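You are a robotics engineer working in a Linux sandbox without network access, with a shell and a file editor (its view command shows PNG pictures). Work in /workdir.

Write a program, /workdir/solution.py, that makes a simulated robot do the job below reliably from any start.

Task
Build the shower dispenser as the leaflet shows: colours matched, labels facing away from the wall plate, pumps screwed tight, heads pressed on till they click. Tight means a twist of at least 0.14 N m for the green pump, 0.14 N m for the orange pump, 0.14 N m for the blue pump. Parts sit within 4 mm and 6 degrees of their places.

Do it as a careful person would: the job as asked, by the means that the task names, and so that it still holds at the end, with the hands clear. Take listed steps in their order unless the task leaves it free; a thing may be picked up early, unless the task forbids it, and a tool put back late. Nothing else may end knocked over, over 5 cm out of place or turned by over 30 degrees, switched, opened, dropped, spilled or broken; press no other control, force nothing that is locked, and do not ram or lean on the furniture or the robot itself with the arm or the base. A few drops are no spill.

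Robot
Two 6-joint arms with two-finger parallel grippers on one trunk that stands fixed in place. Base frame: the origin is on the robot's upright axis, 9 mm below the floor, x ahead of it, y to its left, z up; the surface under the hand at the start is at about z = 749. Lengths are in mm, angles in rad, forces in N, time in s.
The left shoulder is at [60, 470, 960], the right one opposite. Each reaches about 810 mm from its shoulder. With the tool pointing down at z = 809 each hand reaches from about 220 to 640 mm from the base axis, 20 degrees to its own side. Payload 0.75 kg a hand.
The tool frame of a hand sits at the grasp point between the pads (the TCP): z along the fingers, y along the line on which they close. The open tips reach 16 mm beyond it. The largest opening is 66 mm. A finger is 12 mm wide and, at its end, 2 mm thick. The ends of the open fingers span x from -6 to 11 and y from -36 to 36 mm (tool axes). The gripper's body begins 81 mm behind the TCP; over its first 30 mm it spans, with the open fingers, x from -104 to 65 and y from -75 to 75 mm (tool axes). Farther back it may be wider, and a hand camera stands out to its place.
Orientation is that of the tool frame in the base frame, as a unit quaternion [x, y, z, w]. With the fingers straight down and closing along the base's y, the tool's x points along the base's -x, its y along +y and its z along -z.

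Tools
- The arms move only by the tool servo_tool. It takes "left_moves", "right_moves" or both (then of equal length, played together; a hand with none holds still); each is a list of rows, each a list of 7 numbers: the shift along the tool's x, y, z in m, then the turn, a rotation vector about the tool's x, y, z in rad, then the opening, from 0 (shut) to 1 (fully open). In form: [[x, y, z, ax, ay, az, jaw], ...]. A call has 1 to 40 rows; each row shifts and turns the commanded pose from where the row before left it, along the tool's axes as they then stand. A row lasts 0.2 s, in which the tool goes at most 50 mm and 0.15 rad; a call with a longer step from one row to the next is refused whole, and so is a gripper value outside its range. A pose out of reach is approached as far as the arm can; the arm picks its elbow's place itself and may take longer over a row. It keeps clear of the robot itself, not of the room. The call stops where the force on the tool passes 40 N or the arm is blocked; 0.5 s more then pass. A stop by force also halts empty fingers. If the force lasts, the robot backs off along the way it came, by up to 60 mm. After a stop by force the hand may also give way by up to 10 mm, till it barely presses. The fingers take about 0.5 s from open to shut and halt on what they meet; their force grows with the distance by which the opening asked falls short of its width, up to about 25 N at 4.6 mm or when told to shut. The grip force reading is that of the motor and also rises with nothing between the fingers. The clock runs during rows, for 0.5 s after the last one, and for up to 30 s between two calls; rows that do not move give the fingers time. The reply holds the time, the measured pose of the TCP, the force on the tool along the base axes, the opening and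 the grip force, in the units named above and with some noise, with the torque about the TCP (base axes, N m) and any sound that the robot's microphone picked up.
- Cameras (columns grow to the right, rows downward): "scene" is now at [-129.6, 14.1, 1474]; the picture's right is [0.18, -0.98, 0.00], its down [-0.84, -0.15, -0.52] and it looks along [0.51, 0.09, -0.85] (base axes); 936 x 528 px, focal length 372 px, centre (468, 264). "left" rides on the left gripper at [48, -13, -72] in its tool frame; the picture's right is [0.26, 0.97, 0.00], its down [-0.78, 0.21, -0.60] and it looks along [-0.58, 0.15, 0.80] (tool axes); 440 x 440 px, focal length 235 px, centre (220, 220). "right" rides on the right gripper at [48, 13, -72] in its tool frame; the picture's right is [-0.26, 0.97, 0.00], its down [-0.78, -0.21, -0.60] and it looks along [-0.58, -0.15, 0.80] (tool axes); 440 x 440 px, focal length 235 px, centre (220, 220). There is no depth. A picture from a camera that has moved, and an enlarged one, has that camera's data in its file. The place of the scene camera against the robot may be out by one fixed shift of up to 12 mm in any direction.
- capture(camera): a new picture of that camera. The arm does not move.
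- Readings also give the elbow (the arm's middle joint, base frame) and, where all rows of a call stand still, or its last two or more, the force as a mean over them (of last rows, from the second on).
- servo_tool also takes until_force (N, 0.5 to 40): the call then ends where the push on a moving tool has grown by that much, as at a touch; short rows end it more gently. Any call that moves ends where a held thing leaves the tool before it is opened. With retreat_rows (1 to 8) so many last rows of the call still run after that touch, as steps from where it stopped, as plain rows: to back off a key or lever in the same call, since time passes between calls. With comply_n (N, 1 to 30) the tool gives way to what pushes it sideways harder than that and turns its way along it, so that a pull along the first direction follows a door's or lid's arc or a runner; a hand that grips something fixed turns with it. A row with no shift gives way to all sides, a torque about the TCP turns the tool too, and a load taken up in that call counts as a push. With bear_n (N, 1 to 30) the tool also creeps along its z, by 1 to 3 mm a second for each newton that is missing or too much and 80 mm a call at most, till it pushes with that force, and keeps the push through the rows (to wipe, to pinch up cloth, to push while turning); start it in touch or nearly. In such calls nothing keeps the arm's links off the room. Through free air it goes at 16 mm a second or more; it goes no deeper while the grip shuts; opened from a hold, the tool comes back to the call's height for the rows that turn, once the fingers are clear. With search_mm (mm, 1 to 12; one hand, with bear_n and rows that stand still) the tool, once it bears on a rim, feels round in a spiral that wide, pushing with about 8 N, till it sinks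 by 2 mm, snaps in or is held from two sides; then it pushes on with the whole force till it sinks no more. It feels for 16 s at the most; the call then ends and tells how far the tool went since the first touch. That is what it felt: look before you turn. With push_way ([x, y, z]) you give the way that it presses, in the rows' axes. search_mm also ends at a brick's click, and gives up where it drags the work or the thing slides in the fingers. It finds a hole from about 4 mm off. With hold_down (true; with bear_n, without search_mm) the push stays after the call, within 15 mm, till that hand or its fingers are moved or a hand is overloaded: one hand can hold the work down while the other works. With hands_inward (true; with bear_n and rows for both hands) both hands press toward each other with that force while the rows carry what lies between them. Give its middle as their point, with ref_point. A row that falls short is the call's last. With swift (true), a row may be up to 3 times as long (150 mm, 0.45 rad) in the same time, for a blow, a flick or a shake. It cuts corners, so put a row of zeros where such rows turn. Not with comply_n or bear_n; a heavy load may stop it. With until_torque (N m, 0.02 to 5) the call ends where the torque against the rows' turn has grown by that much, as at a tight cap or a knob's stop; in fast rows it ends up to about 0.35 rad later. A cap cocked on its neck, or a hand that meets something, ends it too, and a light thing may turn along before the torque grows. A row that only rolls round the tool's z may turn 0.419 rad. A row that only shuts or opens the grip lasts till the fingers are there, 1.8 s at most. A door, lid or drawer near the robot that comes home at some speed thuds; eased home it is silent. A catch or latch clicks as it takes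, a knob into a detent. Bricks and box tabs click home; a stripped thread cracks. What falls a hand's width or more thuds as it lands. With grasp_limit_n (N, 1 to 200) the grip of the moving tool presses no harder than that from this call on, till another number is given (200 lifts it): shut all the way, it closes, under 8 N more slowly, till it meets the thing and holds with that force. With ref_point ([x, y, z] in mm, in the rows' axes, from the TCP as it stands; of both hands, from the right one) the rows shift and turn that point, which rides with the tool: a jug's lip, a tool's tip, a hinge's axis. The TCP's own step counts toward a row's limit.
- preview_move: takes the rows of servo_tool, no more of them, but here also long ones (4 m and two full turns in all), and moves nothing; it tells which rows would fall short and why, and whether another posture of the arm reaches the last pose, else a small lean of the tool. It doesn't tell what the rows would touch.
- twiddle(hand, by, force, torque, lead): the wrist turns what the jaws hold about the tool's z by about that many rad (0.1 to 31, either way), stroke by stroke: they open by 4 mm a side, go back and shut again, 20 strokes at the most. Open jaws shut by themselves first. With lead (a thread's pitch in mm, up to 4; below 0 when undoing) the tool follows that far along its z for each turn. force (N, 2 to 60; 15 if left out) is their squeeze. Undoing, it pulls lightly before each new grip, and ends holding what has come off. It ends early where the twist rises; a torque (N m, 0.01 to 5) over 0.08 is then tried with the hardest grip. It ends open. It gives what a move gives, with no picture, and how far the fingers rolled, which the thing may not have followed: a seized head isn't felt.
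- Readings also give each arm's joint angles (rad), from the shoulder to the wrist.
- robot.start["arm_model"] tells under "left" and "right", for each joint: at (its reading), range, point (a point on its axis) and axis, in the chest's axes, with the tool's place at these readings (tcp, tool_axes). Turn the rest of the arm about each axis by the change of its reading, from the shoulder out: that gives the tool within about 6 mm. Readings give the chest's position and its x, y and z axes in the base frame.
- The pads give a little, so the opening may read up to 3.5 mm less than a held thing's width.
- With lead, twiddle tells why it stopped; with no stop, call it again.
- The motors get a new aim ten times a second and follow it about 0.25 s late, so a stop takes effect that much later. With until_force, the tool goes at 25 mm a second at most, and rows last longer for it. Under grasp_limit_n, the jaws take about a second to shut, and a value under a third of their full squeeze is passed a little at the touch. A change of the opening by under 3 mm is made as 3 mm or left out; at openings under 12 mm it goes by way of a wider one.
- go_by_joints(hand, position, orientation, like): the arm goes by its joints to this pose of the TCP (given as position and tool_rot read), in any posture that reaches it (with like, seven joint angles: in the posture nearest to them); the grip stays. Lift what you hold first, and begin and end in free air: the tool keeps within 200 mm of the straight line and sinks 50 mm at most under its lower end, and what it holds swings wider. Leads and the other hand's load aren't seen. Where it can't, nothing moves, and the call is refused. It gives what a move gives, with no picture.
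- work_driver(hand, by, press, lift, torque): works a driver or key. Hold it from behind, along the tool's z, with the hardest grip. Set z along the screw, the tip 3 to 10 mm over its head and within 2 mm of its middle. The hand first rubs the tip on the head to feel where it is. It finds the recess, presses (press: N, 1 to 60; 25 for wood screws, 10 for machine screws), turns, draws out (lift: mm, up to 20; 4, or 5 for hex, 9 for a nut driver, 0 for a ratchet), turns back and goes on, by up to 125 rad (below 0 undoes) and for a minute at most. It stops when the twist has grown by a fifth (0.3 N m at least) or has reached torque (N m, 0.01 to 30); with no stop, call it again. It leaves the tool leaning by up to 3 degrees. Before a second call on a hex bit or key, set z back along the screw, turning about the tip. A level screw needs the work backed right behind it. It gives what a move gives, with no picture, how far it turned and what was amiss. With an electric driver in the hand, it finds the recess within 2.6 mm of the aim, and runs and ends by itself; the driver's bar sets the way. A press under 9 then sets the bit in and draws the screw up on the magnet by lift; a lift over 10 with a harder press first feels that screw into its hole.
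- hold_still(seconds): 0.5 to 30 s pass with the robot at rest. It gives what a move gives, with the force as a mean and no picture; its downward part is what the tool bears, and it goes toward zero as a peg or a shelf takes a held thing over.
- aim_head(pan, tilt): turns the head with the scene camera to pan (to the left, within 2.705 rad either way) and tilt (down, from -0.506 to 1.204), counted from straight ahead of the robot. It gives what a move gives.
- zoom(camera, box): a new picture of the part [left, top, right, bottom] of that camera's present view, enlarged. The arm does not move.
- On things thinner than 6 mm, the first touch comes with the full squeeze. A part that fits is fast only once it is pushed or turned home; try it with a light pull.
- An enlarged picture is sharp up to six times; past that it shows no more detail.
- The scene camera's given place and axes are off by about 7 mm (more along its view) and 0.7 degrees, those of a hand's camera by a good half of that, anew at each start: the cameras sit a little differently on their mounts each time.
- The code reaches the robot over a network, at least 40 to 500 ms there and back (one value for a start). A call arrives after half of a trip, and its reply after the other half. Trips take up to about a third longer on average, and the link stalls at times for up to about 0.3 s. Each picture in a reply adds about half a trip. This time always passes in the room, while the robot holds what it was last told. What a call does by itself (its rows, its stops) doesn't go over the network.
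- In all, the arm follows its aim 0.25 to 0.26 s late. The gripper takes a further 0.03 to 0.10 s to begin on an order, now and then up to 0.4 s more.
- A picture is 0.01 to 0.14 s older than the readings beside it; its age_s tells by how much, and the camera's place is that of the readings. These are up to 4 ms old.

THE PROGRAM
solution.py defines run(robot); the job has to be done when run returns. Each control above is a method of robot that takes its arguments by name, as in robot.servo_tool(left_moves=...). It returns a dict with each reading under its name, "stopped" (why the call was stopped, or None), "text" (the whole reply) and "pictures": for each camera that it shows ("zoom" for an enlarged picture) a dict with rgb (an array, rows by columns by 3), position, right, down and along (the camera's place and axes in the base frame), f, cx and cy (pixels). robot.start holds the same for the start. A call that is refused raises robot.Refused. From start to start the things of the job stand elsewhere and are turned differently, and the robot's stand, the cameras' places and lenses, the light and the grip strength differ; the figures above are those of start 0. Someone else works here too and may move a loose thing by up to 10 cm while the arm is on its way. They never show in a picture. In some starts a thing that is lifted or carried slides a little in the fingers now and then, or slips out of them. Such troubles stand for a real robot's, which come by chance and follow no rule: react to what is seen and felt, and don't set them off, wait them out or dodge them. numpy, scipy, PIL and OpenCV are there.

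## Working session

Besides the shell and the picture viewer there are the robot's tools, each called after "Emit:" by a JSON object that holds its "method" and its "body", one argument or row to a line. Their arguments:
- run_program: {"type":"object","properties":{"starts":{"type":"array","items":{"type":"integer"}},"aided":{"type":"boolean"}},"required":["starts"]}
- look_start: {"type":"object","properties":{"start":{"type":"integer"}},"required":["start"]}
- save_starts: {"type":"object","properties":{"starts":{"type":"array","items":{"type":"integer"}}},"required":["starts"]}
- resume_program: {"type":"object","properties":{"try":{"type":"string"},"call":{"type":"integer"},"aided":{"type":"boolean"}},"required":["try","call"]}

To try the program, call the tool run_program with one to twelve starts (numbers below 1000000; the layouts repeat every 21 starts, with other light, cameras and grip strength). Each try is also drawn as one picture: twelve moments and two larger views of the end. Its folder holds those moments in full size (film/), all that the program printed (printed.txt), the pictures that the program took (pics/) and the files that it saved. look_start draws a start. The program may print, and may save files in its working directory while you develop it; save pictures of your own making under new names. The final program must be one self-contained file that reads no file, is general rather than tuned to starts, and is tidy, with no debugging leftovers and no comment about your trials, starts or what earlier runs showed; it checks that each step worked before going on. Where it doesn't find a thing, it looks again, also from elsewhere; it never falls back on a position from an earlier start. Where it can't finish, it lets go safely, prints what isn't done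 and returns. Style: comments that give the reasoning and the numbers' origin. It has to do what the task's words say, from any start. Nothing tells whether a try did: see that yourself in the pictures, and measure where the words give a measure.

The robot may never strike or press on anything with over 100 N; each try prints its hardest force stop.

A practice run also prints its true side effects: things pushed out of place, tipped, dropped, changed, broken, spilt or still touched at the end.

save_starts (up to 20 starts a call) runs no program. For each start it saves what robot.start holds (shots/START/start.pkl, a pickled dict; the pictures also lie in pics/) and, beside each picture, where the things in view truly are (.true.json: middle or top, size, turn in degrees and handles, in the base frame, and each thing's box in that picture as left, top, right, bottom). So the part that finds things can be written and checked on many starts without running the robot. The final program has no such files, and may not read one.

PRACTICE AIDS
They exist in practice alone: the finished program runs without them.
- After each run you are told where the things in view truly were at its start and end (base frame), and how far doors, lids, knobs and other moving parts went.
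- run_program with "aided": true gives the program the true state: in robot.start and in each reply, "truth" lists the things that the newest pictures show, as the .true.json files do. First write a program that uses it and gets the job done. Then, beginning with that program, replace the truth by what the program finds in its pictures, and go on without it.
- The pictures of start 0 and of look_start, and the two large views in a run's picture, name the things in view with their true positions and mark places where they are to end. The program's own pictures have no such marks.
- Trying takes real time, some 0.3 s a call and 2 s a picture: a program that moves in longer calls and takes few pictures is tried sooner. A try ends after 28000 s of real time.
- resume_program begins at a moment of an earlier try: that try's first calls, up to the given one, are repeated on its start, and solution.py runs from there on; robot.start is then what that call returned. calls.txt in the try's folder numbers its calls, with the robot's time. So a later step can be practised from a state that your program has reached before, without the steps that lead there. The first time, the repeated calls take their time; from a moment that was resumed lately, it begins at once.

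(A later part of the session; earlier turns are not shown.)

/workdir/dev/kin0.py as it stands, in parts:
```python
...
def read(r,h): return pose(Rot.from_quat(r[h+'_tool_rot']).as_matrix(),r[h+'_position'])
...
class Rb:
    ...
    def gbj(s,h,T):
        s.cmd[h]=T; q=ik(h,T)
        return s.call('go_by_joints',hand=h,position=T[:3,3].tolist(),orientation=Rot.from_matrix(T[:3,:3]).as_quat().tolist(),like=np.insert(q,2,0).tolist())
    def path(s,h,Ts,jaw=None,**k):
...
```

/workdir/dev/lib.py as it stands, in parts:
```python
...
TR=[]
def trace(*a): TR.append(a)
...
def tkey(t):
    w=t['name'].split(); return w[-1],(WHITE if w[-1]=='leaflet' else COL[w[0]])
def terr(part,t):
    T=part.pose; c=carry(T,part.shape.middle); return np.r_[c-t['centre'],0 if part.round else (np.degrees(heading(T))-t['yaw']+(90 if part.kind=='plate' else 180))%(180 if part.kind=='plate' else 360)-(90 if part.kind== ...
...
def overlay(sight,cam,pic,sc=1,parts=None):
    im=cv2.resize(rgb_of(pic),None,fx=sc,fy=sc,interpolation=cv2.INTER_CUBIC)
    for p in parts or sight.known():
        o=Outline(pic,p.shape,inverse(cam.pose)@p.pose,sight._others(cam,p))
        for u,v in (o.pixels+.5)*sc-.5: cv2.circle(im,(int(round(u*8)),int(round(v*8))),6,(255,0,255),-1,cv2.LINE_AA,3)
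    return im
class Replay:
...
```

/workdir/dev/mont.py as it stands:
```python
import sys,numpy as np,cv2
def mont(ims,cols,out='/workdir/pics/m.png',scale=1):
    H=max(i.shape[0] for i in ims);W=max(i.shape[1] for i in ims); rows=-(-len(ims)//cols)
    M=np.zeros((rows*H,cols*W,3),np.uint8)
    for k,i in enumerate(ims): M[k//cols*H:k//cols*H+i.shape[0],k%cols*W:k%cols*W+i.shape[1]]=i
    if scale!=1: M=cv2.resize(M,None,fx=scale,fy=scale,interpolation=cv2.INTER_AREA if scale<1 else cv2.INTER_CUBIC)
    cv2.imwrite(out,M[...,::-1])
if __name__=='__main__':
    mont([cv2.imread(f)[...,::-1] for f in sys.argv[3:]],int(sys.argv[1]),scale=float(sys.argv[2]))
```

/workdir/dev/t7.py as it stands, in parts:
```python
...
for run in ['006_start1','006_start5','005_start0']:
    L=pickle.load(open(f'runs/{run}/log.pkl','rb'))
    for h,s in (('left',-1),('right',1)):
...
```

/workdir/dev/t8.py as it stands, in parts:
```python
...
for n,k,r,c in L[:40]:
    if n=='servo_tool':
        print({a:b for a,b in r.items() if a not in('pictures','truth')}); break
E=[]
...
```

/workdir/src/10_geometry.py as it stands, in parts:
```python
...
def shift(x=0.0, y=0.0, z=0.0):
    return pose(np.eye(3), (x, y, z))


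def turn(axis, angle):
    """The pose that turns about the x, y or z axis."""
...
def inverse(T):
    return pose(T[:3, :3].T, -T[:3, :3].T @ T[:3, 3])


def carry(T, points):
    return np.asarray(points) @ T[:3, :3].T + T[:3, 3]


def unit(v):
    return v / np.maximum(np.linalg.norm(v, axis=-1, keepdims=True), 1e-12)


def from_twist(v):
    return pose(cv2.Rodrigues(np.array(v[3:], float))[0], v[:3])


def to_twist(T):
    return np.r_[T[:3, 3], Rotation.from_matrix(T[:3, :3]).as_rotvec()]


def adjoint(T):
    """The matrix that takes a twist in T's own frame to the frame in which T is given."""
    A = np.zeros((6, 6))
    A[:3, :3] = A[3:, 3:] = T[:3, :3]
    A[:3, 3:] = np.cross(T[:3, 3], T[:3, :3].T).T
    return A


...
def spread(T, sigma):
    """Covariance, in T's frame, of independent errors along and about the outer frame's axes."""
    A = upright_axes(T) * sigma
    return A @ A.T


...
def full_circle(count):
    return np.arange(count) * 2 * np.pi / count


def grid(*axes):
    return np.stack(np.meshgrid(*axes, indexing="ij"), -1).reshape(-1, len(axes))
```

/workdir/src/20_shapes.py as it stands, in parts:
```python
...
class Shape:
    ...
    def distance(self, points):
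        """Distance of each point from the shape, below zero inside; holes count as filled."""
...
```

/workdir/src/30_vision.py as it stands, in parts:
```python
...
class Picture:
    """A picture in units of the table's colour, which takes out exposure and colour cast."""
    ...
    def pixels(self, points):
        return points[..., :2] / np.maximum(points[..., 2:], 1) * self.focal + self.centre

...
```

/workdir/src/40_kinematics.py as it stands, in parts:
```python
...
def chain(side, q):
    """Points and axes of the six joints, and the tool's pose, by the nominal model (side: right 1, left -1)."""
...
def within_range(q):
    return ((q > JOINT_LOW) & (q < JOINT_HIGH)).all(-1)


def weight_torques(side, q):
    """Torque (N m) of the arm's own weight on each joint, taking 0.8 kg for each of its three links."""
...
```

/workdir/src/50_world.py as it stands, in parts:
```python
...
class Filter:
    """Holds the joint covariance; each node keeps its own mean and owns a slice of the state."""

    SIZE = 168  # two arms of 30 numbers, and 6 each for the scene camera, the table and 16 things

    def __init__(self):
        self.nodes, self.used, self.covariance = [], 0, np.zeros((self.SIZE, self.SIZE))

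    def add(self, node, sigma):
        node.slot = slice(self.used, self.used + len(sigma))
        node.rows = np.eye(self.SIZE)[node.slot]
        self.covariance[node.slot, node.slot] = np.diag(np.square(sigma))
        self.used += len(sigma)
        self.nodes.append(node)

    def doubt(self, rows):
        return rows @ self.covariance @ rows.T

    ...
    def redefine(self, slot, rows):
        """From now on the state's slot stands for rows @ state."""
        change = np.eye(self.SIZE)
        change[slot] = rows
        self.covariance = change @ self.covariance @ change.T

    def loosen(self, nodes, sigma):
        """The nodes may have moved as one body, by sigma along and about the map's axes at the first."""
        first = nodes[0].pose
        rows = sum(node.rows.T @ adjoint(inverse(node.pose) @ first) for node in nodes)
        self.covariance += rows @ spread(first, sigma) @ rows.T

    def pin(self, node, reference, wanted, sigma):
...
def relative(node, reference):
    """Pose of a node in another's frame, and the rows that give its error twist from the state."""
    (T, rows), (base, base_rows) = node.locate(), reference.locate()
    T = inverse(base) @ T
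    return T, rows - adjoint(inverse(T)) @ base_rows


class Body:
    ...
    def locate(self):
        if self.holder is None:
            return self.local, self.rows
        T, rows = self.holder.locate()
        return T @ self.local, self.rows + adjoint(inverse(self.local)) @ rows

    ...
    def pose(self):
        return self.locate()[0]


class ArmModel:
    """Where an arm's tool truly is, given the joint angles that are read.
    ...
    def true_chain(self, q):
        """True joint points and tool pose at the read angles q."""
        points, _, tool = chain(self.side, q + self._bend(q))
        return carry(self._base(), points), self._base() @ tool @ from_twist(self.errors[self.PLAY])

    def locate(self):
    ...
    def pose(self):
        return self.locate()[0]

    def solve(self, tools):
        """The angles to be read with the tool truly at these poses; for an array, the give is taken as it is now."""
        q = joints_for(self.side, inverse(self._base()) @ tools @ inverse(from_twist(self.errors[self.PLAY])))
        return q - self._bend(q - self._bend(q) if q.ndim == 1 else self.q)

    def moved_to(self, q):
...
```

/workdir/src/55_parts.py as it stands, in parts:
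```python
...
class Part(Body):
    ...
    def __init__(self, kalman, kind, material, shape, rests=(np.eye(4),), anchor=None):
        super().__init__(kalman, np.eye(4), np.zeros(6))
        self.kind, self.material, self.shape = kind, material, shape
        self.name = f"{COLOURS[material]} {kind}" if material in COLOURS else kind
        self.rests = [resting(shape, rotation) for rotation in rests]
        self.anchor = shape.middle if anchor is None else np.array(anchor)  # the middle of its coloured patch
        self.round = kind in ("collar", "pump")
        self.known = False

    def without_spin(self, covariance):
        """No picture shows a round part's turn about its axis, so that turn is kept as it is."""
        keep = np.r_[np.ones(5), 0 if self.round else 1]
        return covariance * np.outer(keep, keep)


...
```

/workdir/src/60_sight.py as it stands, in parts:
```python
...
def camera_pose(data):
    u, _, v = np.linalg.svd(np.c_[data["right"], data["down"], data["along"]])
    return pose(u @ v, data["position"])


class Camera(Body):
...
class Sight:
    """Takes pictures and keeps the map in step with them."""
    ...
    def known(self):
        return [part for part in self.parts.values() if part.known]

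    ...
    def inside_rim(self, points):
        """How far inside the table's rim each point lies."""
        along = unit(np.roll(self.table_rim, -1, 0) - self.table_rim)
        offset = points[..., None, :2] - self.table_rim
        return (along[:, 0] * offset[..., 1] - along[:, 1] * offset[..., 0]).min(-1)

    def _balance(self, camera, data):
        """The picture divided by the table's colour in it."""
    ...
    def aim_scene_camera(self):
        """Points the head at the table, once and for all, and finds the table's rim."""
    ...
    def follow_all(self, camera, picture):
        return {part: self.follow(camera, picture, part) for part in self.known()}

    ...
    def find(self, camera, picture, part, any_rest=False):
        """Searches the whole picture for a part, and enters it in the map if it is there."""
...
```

```bash
cd /workdir && cat > src/65_arm.py <<'E'

# ---------------------------------------------------------------------------------------------
# Moving an arm
# ---------------------------------------------------------------------------------------------

FULL_OPENING = 66.0
# A joint stops short of its aim by its friction, and sags under the arm's weight. These figures (rad,
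# and rad per N m of weight_torques) were fitted to the readings of moves in free air.
FRICTION = np.array([2.5, 4.25, 6, 2.1, 2.6, 2.3]) / 1000
LOAD_FRICTION = np.array([0, 1.35, 0, 0, 0, 0]) / 1000
SAG = np.array([0, 0.95, 0.2, 30, 13, 0]) / 1000
STIFFNESS = np.array([43, 265, 227, 10, 37, 10])  # N m per rad
ROW_SHIFT, ROW_TURN, MOST_ROWS = 49.0, 0.147, 40  # just within servo_tool's limits
FAST, SLOW, CREEP = 44.0, 14.0, 6.0               # mm per row


class Setback(Exception):
    """A step went wrong in a way that a fresh look and another try may mend."""


def hand_balls(opening):
    """Balls (x, y, z, radius in the tool's frame) that cover the hand, with a margin that grows from the tips."""
    balls = [(x, y, -103, 31) for x in (-12, 12) for y in (-54, -18, 18, 54)]
    balls += [(54, -14, -80, 21), (54, 14, -80, 21), (-80, 0, -120, 39), (0, 0, -150, 40), (0, 0, -195, 42)]
    # A finger is a wedge, 12 x 2 at its tip and 62 x 24 at 64 mm behind it.
    for back, across, side in itertools.product((1, 5, 10, 16, 23, 31, 40, 51, 64), np.linspace(-1, 1, 4), (-1, 1)):
        radius = 0.85 + 0.2 * back
        balls.append((1 + across * (5 + 0.25 * back), side * (opening / 2 + radius), 16 - back, radius))
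    return np.array(balls, float)


def spaced(side, waypoints, pace):
    """Joint angles along straight lines between waypoints, pace mm of tool travel apart, easing in and out."""
    rows = [0.0]
    for a, b in zip(waypoints, waypoints[1:]):
        middle = (a + b) / 2
        rate = to_twist(inverse(chain(side, middle)[2]) @ chain(side, middle + (b - a) / 100)[2]) * 100
        turning = max(np.linalg.norm(rate[3:]), abs(b - a).max())
        rows.append(rows[-1] + 1e-6 + max(np.linalg.norm(rate[:3]), 320 * turning) / pace)
    count = int(rows[-1] + 2)
    steps = np.minimum(np.minimum(np.arange(count), np.arange(count)[::-1]) + 1, 3)
    marks = np.cumsum(steps) / steps.sum() * rows[-1]
    return np.array([np.interp(marks, rows, column) for column in np.array(waypoints).T]).T


class Arm:
    """Turns wanted joint readings into servo_tool rows, and keeps the arm's model up to date."""

    def __init__(self, robot, kalman, name):
        self.robot, self.name, self.side = robot, name, 1 if name == "right" else -1
        self.reply, self.jaw, self.held = robot.start, robot.start[name + "_opening"], None
        self.model = ArmModel(kalman, self.side, self._angles())
        self.way, self.aim = np.zeros(6), self.q  # which way each joint last turned, and what it was told
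        data = robot.capture(camera=name)["pictures"][name]
        mount = inverse(chain(self.side, self.q)[2]) @ camera_pose(data)
        self.camera = Camera(kalman, name, data, mount, [2.5, 2.5, 3.5, 0.006, 0.006, 0.006], self.model)

    @property
    def q(self):
        return self.model.q

    @property
    def opening(self):
        return self.reply[self.name + "_opening"]

    def _angles(self):
        """The joint readings, which are rounded to 1 mrad, sharpened by the finer reading of the position."""
        q = np.delete(self.reply[self.name + "_joint angles"], 2)
        points, axes, tool = chain(self.side, q)
        miss = self.reply[self.name + "_position"] - tool[:3, 3]
        return q + 0.7 * np.linalg.pinv(np.cross(axes, tool[:3, 3] - points).T) @ miss

    def _aim_for(self, q, push=0.0):
        """What to tell the joints so that they come to q, there pushing down with this force."""
        torques = weight_torques(self.side, q)
        points, axes, tool = chain(self.side, q)
        pushing = -push * np.cross(axes, tool[:3, 3] - points)[:, 2] / 1000
        return q + self.way * (FRICTION + LOAD_FRICTION * abs(torques)) - SAG * torques + pushing / STIFFNESS

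    def take_reply(self, reply, trust=1.0):
        """Takes in the readings. The rows are steps from an aim that cannot be read, so what is believed
        of it is drawn, with this trust, towards the aim that would explain the readings in free air."""
        self.reply = reply
        self.model.moved_to(self._angles())
        self.aim = self.aim + trust * (self._aim_for(self.q) - self.aim)

    def play(self, path, touching=False, pushes=0.0, **options):
        """Runs through these joint angles, a row each. Returns why the robot stopped, if it did."""
        rows, last = [], self.q
        trust = 0 if touching else min(1, 0.6 + 4 * np.linalg.norm(path[-1] - last))
        for q, push in zip(path, np.broadcast_to(pushes, len(path))):
            moved = abs(q - last) > 5e-4
            self.way, last = np.where(moved, np.sign(q - last), self.way), np.where(moved, q, last)
            aim = self._aim_for(q, push)
            step = to_twist(inverse(chain(self.side, self.aim)[2]) @ chain(self.side, aim)[2])
            count = int(max(np.linalg.norm(step[:3]) / ROW_SHIFT, np.linalg.norm(step[3:]) / ROW_TURN)) + 1
            tools = [chain(self.side, between)[2] for between in np.linspace(self.aim, aim, count + 1)]
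            for a, b in zip(tools, tools[1:]):
                step = to_twist(inverse(a) @ b)
                rows.append(np.r_[step[:3] / 1000, step[3:], self.jaw / FULL_OPENING].tolist())
            self.aim = aim
        for first in range(0, len(rows), MOST_ROWS):
            reply = self.robot.servo_tool(**{self.name + "_moves": rows[first:first + MOST_ROWS]}, **options)
            if reply["stopped"]:
                break
        trace("play", self, path[-1], reply, touching)
        self.take_reply(reply, 1 if reply["stopped"] else trust)
        return reply["stopped"]

    def move(self, waypoints, pace, touching=False):
        """Goes through these joint angles; any stop on the way is a setback."""
        if stopped := self.play(spaced(self.side, [self.q, *waypoints], pace), touching):
            raise Setback(f"the {self.name} arm was stopped: {stopped}")

    def line_to(self, tool):
        """Waypoints, 15 mm apart, on the straight line to a true pose of the tool."""
        start = self.model.pose
        twist = to_twist(inverse(start) @ tool)
        shares = np.linspace(0, 1, int(np.linalg.norm(twist[:3]) / 15) + 2)[1:]
        return [np.clip(self.model.solve(start @ from_twist(share * twist)), JOINT_LOW - 0.08, JOINT_HIGH + 0.04)
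                for share in shares]

    def set_jaw(self, opening):
        self.jaw = min(opening, FULL_OPENING)
        rows = [[0] * 6 + [self.jaw / FULL_OPENING]] * 2
        self.take_reply(self.robot.servo_tool(**{self.name + "_moves": rows}), 0)

    def balls(self, q):
        """Balls in the map that cover the hand, its load and the forearm at these angles."""
        points, tool = self.model.true_chain(q)
        balls = hand_balls(self.opening if self.held else max(self.opening, self.jaw))
        if self.held:
            skin = carry(self.held.local, self.held.shape.skin)
            balls = np.vstack([balls, np.c_[skin, np.zeros(len(skin))]])
        forearm = np.c_[np.linspace(points[3], points[2], 7), np.full(7, 42)]
        return np.vstack([np.c_[carry(tool, balls[:, :3]), balls[:, 3]], forearm])
E
cat > src/70_room.py <<'E'

# ---------------------------------------------------------------------------------------------
# Keeping clear
# ---------------------------------------------------------------------------------------------

ROOMY = 30.0  # a clearance beyond which more makes no difference


def placed_balls(poses, balls):
    """Centres of the balls (or points) at each of an array of poses."""
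    return np.einsum("...ij,nj->...ni", poses[..., :3, :3], balls[:, :3]) + poses[..., None, :3, 3]


def clearance(items, centres, radii):
    """The least gap, up to ROOMY, between each set of balls (the last axis) and the (shape, pose) items."""
    flat, radii = centres.reshape(-1, 3), np.broadcast_to(radii, centres.shape[:-1]).ravel()
    gaps, low, high = np.full(len(flat), ROOMY), flat.min(0, initial=FAR), flat.max(0, initial=-FAR)
    for shape, T in items:
        middle = carry(T, shape.middle)
        if np.linalg.norm(np.clip(middle, low, high) - middle) < shape.reach + radii.max(initial=0) + ROOMY:
            local = carry(inverse(T), flat)
            outside = abs(local - shape.middle) - (shape.corners[-1] - shape.middle)
            near = np.flatnonzero(np.maximum(np.maximum(outside[:, 0], outside[:, 1]), outside[:, 2]) - radii < gaps)
            gaps[near] = np.minimum(gaps[near], shape.distance(local[near]) - radii[near])
    return gaps.reshape(centres.shape[:-1]).min(-1)


def raised(q, angle):
    """The posture with the arm swung up about the shoulder, and the hand pointing about as before."""
    return np.clip(q + angle * np.array([0, -1, 0, 0, np.cos(q[3]), 0]), np.minimum(q, JOINT_LOW), np.maximum(q, JOINT_HIGH))


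class Room:
    """What the arms have to keep clear of: table, deck, leaflet, the things in the map, and each other."""

    def __init__(self, sight, arms):
        self.sight, self.arms = sight, arms
        self.fixtures = [(DECK, np.eye(4))]

    def fence_off_leaflet(self):
        """The leaflet leans back behind all the things, so a leaning wall just beyond the farthest keeps it safe."""
        far = max(carry(part.pose, part.shape.skin)[:, 0].max() for part in self.sight.known())
        self.fixtures[1:] = [(LEAFLET, self.sight.table.pose @ shift(x=max(far, 610) + 25) @ turn("y", 0.42))]

    def items(self, *ignored):
        return self.fixtures + [(part.shape, part.pose) for part in self.sight.known()
                                if part.holder is None and part not in ignored]

    def gaps(self, arm, path):
        """The arm's clearance at each of these joint angles."""
        balls = np.array([arm.balls(q) for q in path])
        centres, radii = balls[..., :3], balls[..., 3]
        gaps = np.minimum(clearance(self.items(), centres, radii),
                          (centres[..., 2] - radii).min(1) - self.sight.table.pose[2, 3])
        other = next(other for other in self.arms if other is not arm)
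        for *centre, radius in other.balls(other.q):
            if radius > 20:
                gaps = np.minimum(gaps, (np.linalg.norm(centres - centre, axis=2) - radii).min(1) - radius - 15)
        return gaps

    def route(self, arm, goal):
        """Waypoints to the goal: the lowest arch that keeps well clear, or else the one that comes nearest to that."""
        first, last = self.gaps(arm, [arm.q, goal])
        best = -np.inf, None
        for up, down in sorted(itertools.product((0, 0.12, 0.27, 0.45, 0.7), repeat=2), key=sum):
            waypoints = [raised(arm.q, up), raised(goal, down), goal]
            path = spaced(arm.side, [arm.q, *waypoints], 20)
            # Close to either end no more room can be asked for than there is at that end.
            steps = 2.0 * np.arange(len(path))
            wanted = np.minimum(np.minimum(min(first, 0.6 * first) + steps, min(last, 0.6 * last) + steps[::-1]), 25)
            spare = (self.gaps(arm, path) - wanted).min()
            if spare > -1:
                return waypoints
            best = max(best, (spare, waypoints), key=lambda option: option[0])
        if best[0] < -15:
            raise Setback(f"the {arm.name} arm has no clear way")
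        return best[1]
E
cat > src/75_grasps.py <<'E'

# ---------------------------------------------------------------------------------------------
# Choosing arm and grasp, and places to set a part down where one grasp cannot do it all
# ---------------------------------------------------------------------------------------------

TIP_REACH = 16.0     # of the fingertips beyond the TCP
SPARE_OPENING = 13.0  # beyond a part's width, to take it and to let it go
LIFT = 20.0          # straight up from the table
RELAY_COST = 4.0


class Grasp:
    """The tool's pose in a part's frame, the width between the fingers there, and how much it is disliked."""

    def __init__(self, tool, width, cost):
        self.tool, self.width, self.cost = tool, width, cost
        self.opening = min(width + SPARE_OPENING, FULL_OPENING)


def pinches(frame, width, depth, tilts, cost=0.0, floor=-FAR):
    """Grasps that close along a frame's y axis, tilted (in degrees) about that axis from straight down.

    The tips reach up to depth beyond the frame's origin, but their corners stay above the floor.
    """
    grasps = []
    for tilt, flip in itertools.product(np.radians(tilts), (0, np.pi)):
        deepest = (frame[2, 3] - floor - 6 * abs(np.sin(tilt))) / max(np.cos(tilt), 0.1)
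        tool = frame @ turn("y", np.pi + tilt) @ turn("z", flip) @ shift(-1, 0, min(depth, deepest) - TIP_REACH)
        grasps.append(Grasp(tool, width, cost))
    return grasps


def grasps_for(kind):
    across, leaning = turn("z", np.pi / 2), np.arange(-60, 61, 10)
    if kind == "bottle":
        tilts = np.arange(-90, 91, 15)
        return (pinches(shift(z=101), 46, 17, tilts) + pinches(shift(z=101) @ across, 52, 17, tilts, 0.5)
                + [grasp for a in full_circle(16)[:8]
                   for grasp in pinches(shift(z=133) @ turn("z", a), 24, 11, (-85, -65, -45, 45, 65, 85), 5, SHOULDER + 3)])
    if kind == "bracket":
        return (pinches(shift(0, 30.5, 54), 3, 16, np.arange(-70, 71, 10), 0, RIM + 4)
                + pinches(shift(0, 30.5, 54) @ turn("x", 0), 3, 16, (), 0, RIM + 4))
    if kind == "plate":
        return [grasp for x in (-25, 0, 25) for grasp in pinches(shift(x, 0, 9), 54, 9, leaning, abs(x) / 12, 2)]
    if kind == "collar":
        return pinches(shift(z=5), 37, 4, leaning, 0, 1.2)
    if kind == "pump":
        return pinches(shift(z=10.5), 34, 10, np.arange(-120, 121, 10))
    return pinches(shift(z=10) @ across, 22, 8, leaning, 0, 2.5)


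def equivalents(part, T):
    """The poses at which the part looks just as it does at T. The first of a round one has a level y axis."""
    if not part.round:
        return np.array([T @ turn("z", a) for a in full_circle(2 if part.kind == "plate" else 1)])
    level = np.arctan2(T[2, 1], T[2, 0])
    return np.array([T @ turn("z", level + a) for a in full_circle(24 if abs(T[2, 2]) > 0.8 else 2)])


def backed_off(tools, distance):
    """The tool's pose drawn back half along its fingers and half upwards."""
    moved = tools.copy()
    moved[..., :3, 3] += distance * unit(np.array([0, 0, 1]) - tools[..., :3, 2])
    return moved


def strain(q):
    """A cost that grows near the ends of the joints' ranges, and with a rolled forearm, which sags."""
    margin = np.maximum(np.minimum(q - JOINT_LOW, JOINT_HIGH - q), 0)
    return 1.5 * np.exp(-margin / 0.12).sum(-1) + 0.3 * abs(q[..., 3])


def reach_costs(arm, tools, travel):
    """Cost of having the tool at these poses and on the upright line above them; infinite out of reach."""
    q = arm.model.solve(np.array([shift(z=height) @ tools for height in (0, travel / 2, travel)]))
    smooth = abs(np.diff(q, axis=0)).max((0, -1)) < 0.25 + travel / 400
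    return np.where(within_range(q).all(0) & smooth, strain(q).max(0) + 2 * (1 + tools[..., 2, 2]), np.inf)


class Place:
    """A pose for a part, the height from which it goes straight down there, and how much it is disliked."""

    def __init__(self, T, travel=LIFT, cost=0.0):
        self.pose, self.travel, self.cost = T, travel, cost


class Planner:
    """The cheapest way of one part to a goal, as a chain of grasps with stops on the table between them."""

    def __init__(self, room, part, goals, grasps):
        self.room, self.part, self.goals, self.grasps = room, part, goals, grasps
        self.tools = np.array([grasp.tool for grasp in grasps])
        self.dislike = np.array([grasp.cost for grasp in grasps])
        self.openings = np.array([grasp.opening for grasp in grasps])
        self.items, self.table = room.items(part), room.sight.table.pose

    def costs(self, place):
        """Cost for each arm, equivalent pose and grasp of having the hand at this place, things in the way included."""
        tools = equivalents(self.part, place.pose)[:, None] @ self.tools
        costs = np.array([reach_costs(arm, tools, place.travel) for arm in self.room.arms])
        for opening in np.unique(self.openings):
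            chosen, balls = np.isfinite(costs).any(0) & (self.openings == opening), hand_balls(opening)
            centres = placed_balls(np.array([backed_off(tools[chosen], distance) for distance in (0, 20, 45)]), balls)
            gap = clearance(self.items, centres, balls[:, 3]).min(0)
            above = (centres[0, ..., 2] - balls[:, 3]).min(-1) - self.table[2, 3]
            costs[:, chosen] += np.where((gap > 0) & (above > -1.5), 3 * np.exp(-abs(gap) / 3), np.inf)
        return costs

    def spots(self):
        """Free places on the table; those with more room round them are liked better."""
        part, sight = self.part, self.room.sight
        headings = full_circle({"collar": 1, "bracket": 24}.get(part.kind, 12))
        poses = np.array([self.table @ shift(x, y) @ turn("z", a) @ part.rests[0]
                          for x, y, a in grid(np.arange(270, 600, 40), np.arange(-440, 441, 55), headings)])
        skin = placed_balls(poses, part.shape.skin[::max(1, len(part.shape.skin) // 60)])
        gaps = np.minimum(clearance(self.items, skin, 15) + 15, sight.inside_rim(skin).min(1) - 40)
        return [Place(T, cost=4 * np.exp(-(gap - 15) / 10)) for T, gap in zip(poses, gaps) if gap > 15]

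    def cheapest(self, first_costs):
        """Given the costs (arms x grasps) of getting hold of the part: the arm's number, the grasp's
        number, and the place to take it next."""
        goal_costs = np.array([self.costs(goal).min(1) + goal.cost for goal in self.goals])
        places, onward = self.goals, goal_costs
        if not (first_costs + self.dislike + goal_costs).min() < first_costs.min() + goal_costs.min() + RELAY_COST:
            spots = self.spots()
            places, onward = self.goals + spots, self._with_stops(first_costs, goal_costs, spots)
        total = first_costs + self.dislike + onward
        if not np.isfinite(total.min()):
            raise Setback(f"no grasp takes the {self.part.name} to its place")
        place, arm, grasp = np.unravel_index(total.argmin(), total.shape)
        return arm, grasp, places[place]

    def _with_stops(self, first_costs, goal_costs, spots):
        """Cost to the end by way of each goal and spot, with up to three stops. Spots are first rated by
        reach alone; the dearer test for things in the way is made only for those on the best chain."""
        tools = np.array([equivalents(self.part, spot.pose) for spot in spots])[:, :, None] @ self.tools
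        hand = hand_balls(FULL_OPENING)
        low = (placed_balls(tools[0], hand)[..., 2] - hand[:, 3]).min(-1) < self.table[2, 3] - 1.5
        costs = np.full((len(spots), 2, *low.shape), np.inf)
        for number, arm in enumerate(self.room.arms):
            costs[:, number, ~low] = reach_costs(arm, tools[:, ~low], LIFT)
        costs, fees, tested = costs.min(2), np.array([spot.cost + RELAY_COST for spot in spots]), set()
        while True:
            levels = [np.concatenate([goal_costs, np.full(costs.shape, np.inf)])]
            for _ in range(3):
                from_spot = fees + (costs + self.dislike + levels[0].min(0)).min((1, 2))
                levels.insert(0, np.concatenate([goal_costs, costs + from_spot[:, None, None]]))
            holding, chain_of_spots = first_costs, set()
            for onward in levels:
                spot = (holding + self.dislike + onward).min((1, 2)).argmin() - len(self.goals)
                if spot < 0:
                    break
                holding = costs[spot]
                chain_of_spots.add(spot)
            if chain_of_spots <= tested:
                return levels[0]
            for spot in chain_of_spots - tested:
                costs[spot] = self.costs(spots[spot]).min(1)
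            tested |= chain_of_spots
E
python3 - <<'E'
import re
p='/workdir/src/50_world.py'; s=open(p).read()
s=s.replace('''    SIZE = 168  # two arms of 30 numbers, and 6 each for the scene camera, the table and 16 things''','''    SIZE = 162  # two arms of 24 numbers, and 6 each for three cameras, the table and 15 things''')
s=s.replace('''    def loosen(self, nodes, sigma):
        """The nodes may have moved as one body, by sigma along and about the map's axes at the first."""
        first = nodes[0].pose
        rows = sum(node.rows.T @ adjoint(inverse(node.pose) @ first) for node in nodes)
        self.covariance += rows @ spread(first, sigma) @ rows.T
''','''    def loosen(self, parts, frame, sigma):
        """The parts may have moved as one body, by sigma along and about this frame's axes."""
        rows = sum(part.rows.T @ part.stirred(frame, sigma) for part in parts)
        self.covariance += rows @ rows.T

    def hand_over(self, node, holder):
        """From now on the node rides with this holder, or, with none, stays where it is."""
        T, rows = relative(node, holder) if holder else node.locate()
        self.redefine(node.slot, rows)
        node.local, node.holder = T, holder
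''')
open(p,'w').write(s)
p='/workdir/src/55_parts.py'; s=open(p).read()
s=s.replace('''        keep = np.r_[np.ones(5), 0 if self.round else 1]
        return covariance * np.outer(keep, keep)
''','''        return covariance * np.outer(self.shows, self.shows)

    def stirred(self, frame, sigma):
        """A root of the covariance that comes of moving it by sigma along and about a frame's axes."""
        return self.shows[:, None] * adjoint(inverse(self.pose) @ frame) * sigma

    @property
    def pivot(self):
        """The frame about which it moves unseen: the hand that holds it, or the map's axes at its anchor."""
        return self.holder.pose if self.holder else shift(*carry(self.pose, self.anchor))
''').replace('''        self.known = False
''','''        self.shows = np.r_[np.ones(5), 0 if self.round else 1]
        self.known = False
''')
open(p,'w').write(s)
E
cat > dev/t9.py <<'E'
# offline EKF test with hand cams on the 005 logs
from lib import *
run=sys.argv[1]
L=pickle.load(open(f'runs/{run}/log.pkl','rb'))
truth={tkey(t):t for e in L for t in e[2].get('truth',[])}
class R0:
    start=L[0][2]
    def capture(s,camera): return L[0][2]
K=Filter(); S=Sight(Replay(L),K); arms={h:Arm(R0(),K,h) for h in('left','right')}
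S.aim_scene_camera()
for n,k,r,c in L:
    if n=='zoom' and k['camera']=='scene':
        d=r['pictures']['zoom']; pic=Picture(S._balance(S.scene,d),d['f'],(d['cx'],d['cy']))
        for key,p in S.parts.items():
            if key in truth and not p.known and np.linalg.norm(pic.pixels(carry(inverse(S.scene.pose),truth[key]['centre']))-pic.size/2)<40: S.find(S.scene,pic,p)
print([p.name for p in S.parts.values() if not p.known])
ims=[]
for n,k,r,c in L:
    if n in('servo_tool','go_by_joints'):
        for a in arms.values():
            if a.name+'_moves' in k or k.get('hand')==a.name: a.take_reply(r)
    if n=='capture' and k['camera']!='scene':
        a=arms[k['camera']]; d=r['pictures'][a.name]; t0=time.time(); pic=Picture(S._balance(a.camera,d),d['f'],(d['cx'],d['cy'])); TR.clear()
        T0=a.model.pose; res=S.follow_all(a.camera,pic)
        print(a.name[0],to_twist(inverse(T0)@a.model.pose)*[1,1,1,57,57,57],' '.join('%s%s:%.2f'%(t[3].name[0],t[3].kind[:2],t[4].quality) for t in TR if t[0]=='follow' and t[4].seen>40),'%.1fs'%(time.time()-t0))
        ims.append(overlay(S,a.camera,pic))
for a in arms.values(): print(a.model.errors[:6]*57.3,a.model.errors[6:12]*1e3,a.model.errors[12:15],a.model.errors[15:18]*57.3,a.camera.local[:3,3],np.sqrt(np.diag(K.doubt(a.camera.rows)))[:3])
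for k,p in S.parts.items():
    if p.known and k in truth: print(p.name,terr(p,truth[k]))
mont(ims[::4][:12],4)
E
python3 dev/t9.py 005_start0
```

```text
['rack']
l [11.6  0.3 11.1  2.8  0.7 -0.2] bbo:0.81 bbr:0.58 ppl:0.55 opu:0.59 0.1s
l [ 1.1  3.3  4.5 -0.6 -0.7 -0. ] obo:0.83 ppl:0.74 gco:0.48 0.1s
l [-1.1 -1.3  0.6 -0.3 -0.  -0. ] gbo:0.62 bbo:0.61 bbr:0.44 ppl:0.33 gco:0.69 bco:0.55 0.1s
l [-1.4  1.8  0.2  0.1  0.2 -0.4] obo:0.72 bbr:0.63 ppl:0.52 gco:0.61 0.1s
l [ 0.2 -0.8  1.9 -0.1 -0.2  0.1] bbr:0.58 ppl:0.78 opu:0.65 0.0s
l [ 2.2  2.3  0.8  0.1  0.  -0.1] gbo:0.67 obo:0.82 bbo:0.53 gco:0.81 bco:0.59 0.1s
l [ 2.7  0.8  1.1  0.1  0.1 -0.2] gbo:0.74 obo:0.75 bbo:0.61 gco:0.71 bco:0.61 0.1s
l [ 0.5 -2.6  1.2 -0.5 -0.3 -0.2] gbo:0.72 bbr:0.48 ppl:0.74 opu:0.83 0.1s
l [-0.2  0.   0.9 -0.  -0.  -0.2] obo:0.83 ppl:0.72 gco:0.46 0.0s
l [ 1.9 -0.1  0.1 -0.2  0.1  0. ] bbr:0.64 ppl:0.65 opu:0.82 0.0s
l [ 2.5 -0.4 -1.9  0.1 -0.1  0.2] gbo:0.68 obo:0.81 bbo:0.42 bbr:0.60 gco:0.69 0.0s
l [-0.4  0.6  1.   0.  -0.  -0. ] bbr:0.68 ppl:0.72 opu:0.72 0.0s
l [-0.4 -0.6 -0.1  0.  -0.1 -0.1] bbr:0.69 ppl:0.74 opu:0.85 0.0s
l [ 1.3 -0.2  0.3  0.  -0.  -0.1] gbo:0.74 obo:0.79 bbo:0.72 gco:0.72 bco:0.57 0.0s
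l [-1.4 -0.1  0.9  0.1  0.   0.1] gbo:0.81 bbo:0.58 bbr:0.45 ppl:0.66 0.0s
l [ 0.9 -0.9 -0.5  0.   0.1  0.1] gbo:0.71 obo:0.73 gco:0.67 bco:0.52 0.0s
l [ 0.3  0.4 -0.2 -0.2 -0.  -0.2] gbo:0.70 bbo:0.71 bbr:0.54 ppl:0.68 opu:0.59 gco:0.53 0.1s
l [-0.3  0.8  0.2  0.1 -0.   0.1] gbo:0.77 bbo:0.62 bbr:0.63 ppl:0.63 gco:0.51 bco:0.66 0.1s
l [ 0.6  0.7  0.2 -0.1 -0.1 -0.1] obo:0.80 ppl:0.67 gco:0.49 oco:0.64 0.0s
l [-3.7 -0.9 -2.3  0.4 -0.4  0.1] bbr:0.67 opu:0.71 bhe:0.49 0.0s
l [ 2.2 -0.6 -0.5 -0.2  0.3 -0.1] gbo:0.55 obo:0.82 bbo:0.58 bbr:0.59 ppl:0.77 gco:0.59 0.1s
l [ 1.6 -0.1 -0.4  0.  -0.1 -0.2] gbo:0.72 obo:0.71 gco:0.73 bco:0.60 0.0s
l [-0.6 -0.6  0.   0.1 -0.   0.1] gbo:0.77 obo:0.66 gco:0.72 0.0s
l [-0.9  0.6  0.2 -0.2  0.   0.1] bbr:0.66 ppl:0.67 opu:0.60 0.0s
l [-1.1 -0.7  0.1  0.1 -0.  -0.1] bbr:0.70 ppl:0.73 opu:0.65 bpu:0.69 bhe:0.42 0.1s
l [-0.3 -1.5  0.5 -0.   0.1  0.1] gbo:0.83 bbo:0.32 bbr:0.54 ppl:0.67 opu:0.65 gco:0.47 0.1s
l [-1.2  1.3  0.5  0.1 -0.1 -0. ] obo:0.79 bbr:0.63 ppl:0.66 gco:0.55 0.0s
l [-0.2  0.5  0.4 -0.  -0.   0. ] bbr:0.65 ppl:0.64 0.0s
l [-1.5 -0.3  0.2 -0.1 -0.   0.2] bbr:0.43 ppl:0.71 opu:0.63 gco:0.56 0.1s
l [-0.1  0.3 -0.3 -0.1 -0.1  0.1] bbr:0.74 ppl:0.73 opu:0.72 0.0s
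r [-0.9  8.5  1.9 -0.7 -1.2 -0. ] bbr:0.78 gpu:0.86 opu:0.76 ohe:0.69 bhe:0.70 0.1s
r [-5.5  2.2  3.   0.5 -0.1 -0.5] gpu:0.78 opu:0.69 bpu:0.74 ghe:0.62 ohe:0.79 bhe:0.60 0.1s
r [ 2.3  1.  -1.7 -0.3 -0.3  0.2] bbr:0.62 opu:0.77 bpu:0.63 ghe:0.62 ohe:0.79 bhe:0.70 0.1s
r [1.6 0.4 2.1 0.  0.1 0.1] bbr:0.73 gpu:0.58 opu:0.83 bpu:0.67 ohe:0.72 bhe:0.76 0.1s
r [-1.3 -1.4 -0.9  0.2 -0.2  0.1] bpu:0.35 ghe:0.61 0.1s
r [-0.6  0.6  0.5  0.  -0.   0. ] gpu:0.60 bpu:0.66 ohe:0.73 bhe:0.67 0.0s
r [-0.1  0.1 -1.2  0.1 -0.  -0.1] gpu:0.52 bpu:0.62 ghe:0.65 0.0s
r [ 0.1  0.4 -0.4  0.   0.   0.1] bbr:0.58 gpu:0.58 bpu:0.70 ghe:0.52 ohe:0.76 0.0s
r [ 0.6  0.3  1.2  0.1 -0.  -0. ] bbr:0.72 gpu:0.61 opu:0.84 bpu:0.77 ghe:0.50 ohe:0.72 0.1s
r [-0.5  0.1 -0.3 -0.1  0.   0.1] gpu:0.68 ghe:0.72 ohe:0.74 0.0s
r [-0.2 -0.6 -0.8  0.3 -0.1 -0.1] gpu:0.79 bpu:0.69 ghe:0.78 ohe:0.80 0.0s
r [-0.9  0.1 -0.6 -0.1 -0.  -0. ] gpu:0.72 bpu:0.69 ghe:0.83 ohe:0.74 0.0s
r [ 0.1 -0.6 -0.   0.  -0.1 -0. ] bpu:0.57 ghe:0.70 ohe:0.75 0.0s
r [-0.3  0.2  0.3 -0.  -0.   0.1] bbr:0.63 opu:0.86 bpu:0.69 0.0s
r [-0.2 -0.  -0.7 -0.   0.1  0.1] bpu:0.72 ghe:0.58 ohe:0.70 bhe:0.63 0.0s
r [ 0.2 -0.2  0.8  0.   0.1  0. ] gpu:0.69 bpu:0.76 ghe:0.61 ohe:0.78 0.1s
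r [ 0.  -0.1 -0.3  0.1  0.  -0.3] gpu:0.77 bpu:0.40 ghe:0.69 ohe:0.85 0.0s
r [ 0.  -0.1 -0.1  0.   0.   0.1] bpu:0.74 0.0s
r [ 0.1 -0.5 -0.3 -0.  -0.  -0.2] gpu:0.66 bpu:0.59 ghe:0.79 ohe:0.72 bhe:0.57 0.1s
r [-0.1 -0.7 -0.6  0.1 -0.   0.1] gpu:0.62 bpu:0.61 ghe:0.74 ohe:0.68 0.0s
r [-0.1 -0.5  0.6  0.1  0.1  0.1] bbr:0.44 opu:0.72 bpu:0.81 bhe:0.55 0.0s
r [ 0.5  0.4  0.6 -0.2  0.1  0.1] bbr:0.64 opu:0.74 bpu:0.79 ohe:0.73 bhe:0.66 0.1s
r [-0.1 -0.1 -0.2  0.  -0.1  0. ] bpu:0.64 ghe:0.69 ohe:0.75 0.0s
r [-0.1  0.1 -0.5  0.  -0.   0.2] bbr:0.72 opu:0.87 bpu:0.81 bhe:0.77 0.1s
r [ 0.8 -0.3 -0.5  0.1  0.3 -0. ] bbr:0.55 opu:0.85 bpu:0.72 ohe:0.74 bhe:0.67 0.1s
r [-0.1 -0.1 -0.3  0.  -0.  -0. ] bpu:0.71 0.0s
[-0.4 -0.1  0.9 -1.9  1.8  0.7] [ 0.  -0.1 -5.3 -9.2  2.5  0. ] [  5.3   1.2 -10.2] [0.2 0.  0. ] [ 48.  -14.2 -73.5] [0.3 0.5 0.8]
[ 1.1  0.6  0.7 -0.9 -1.1  1.7] [ 0.  -1.  -2.  -3.6  2.4  0. ] [11.5  3.7 -1.1] [-0.5 -0.4  0.1] [ 49.2  13.5 -74.9] [0.4 0.8 1.2]
green bottle [ 6.  13.  -9.2  0.1  0.1]
orange bottle [ 1.9 12.1 -9.1  1.3  0.1]
blue bottle [ 7.  12.5 -9.   0.4  0.1]
bracket [ 6.2 10.  -8.5  1.1  0.2]
plate [ 4.1  7.9 -8.4  1.2  0.1]
green pump [10.7  5.1 -8.3  0.   0.1]
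orange pump [ 8.2  8.2 -8.4  0.   1. ]
blue pump [10.6  9.2 -8.5  0.   0. ]
green collar [ 3.6 11.9 -9.4  0.   0. ]
orange collar [-0.6 13.3 -9.2  0.   0. ]
blue collar [ 4.2 13.6 -9.5  0.   0. ]
green head [12.7  6.2 -9.   1.4  0. ]
orange head [11.   5.9 -8.8  1.   0. ]
blue head [ 8.2  6.3 -9.1  1.   0. ]
```

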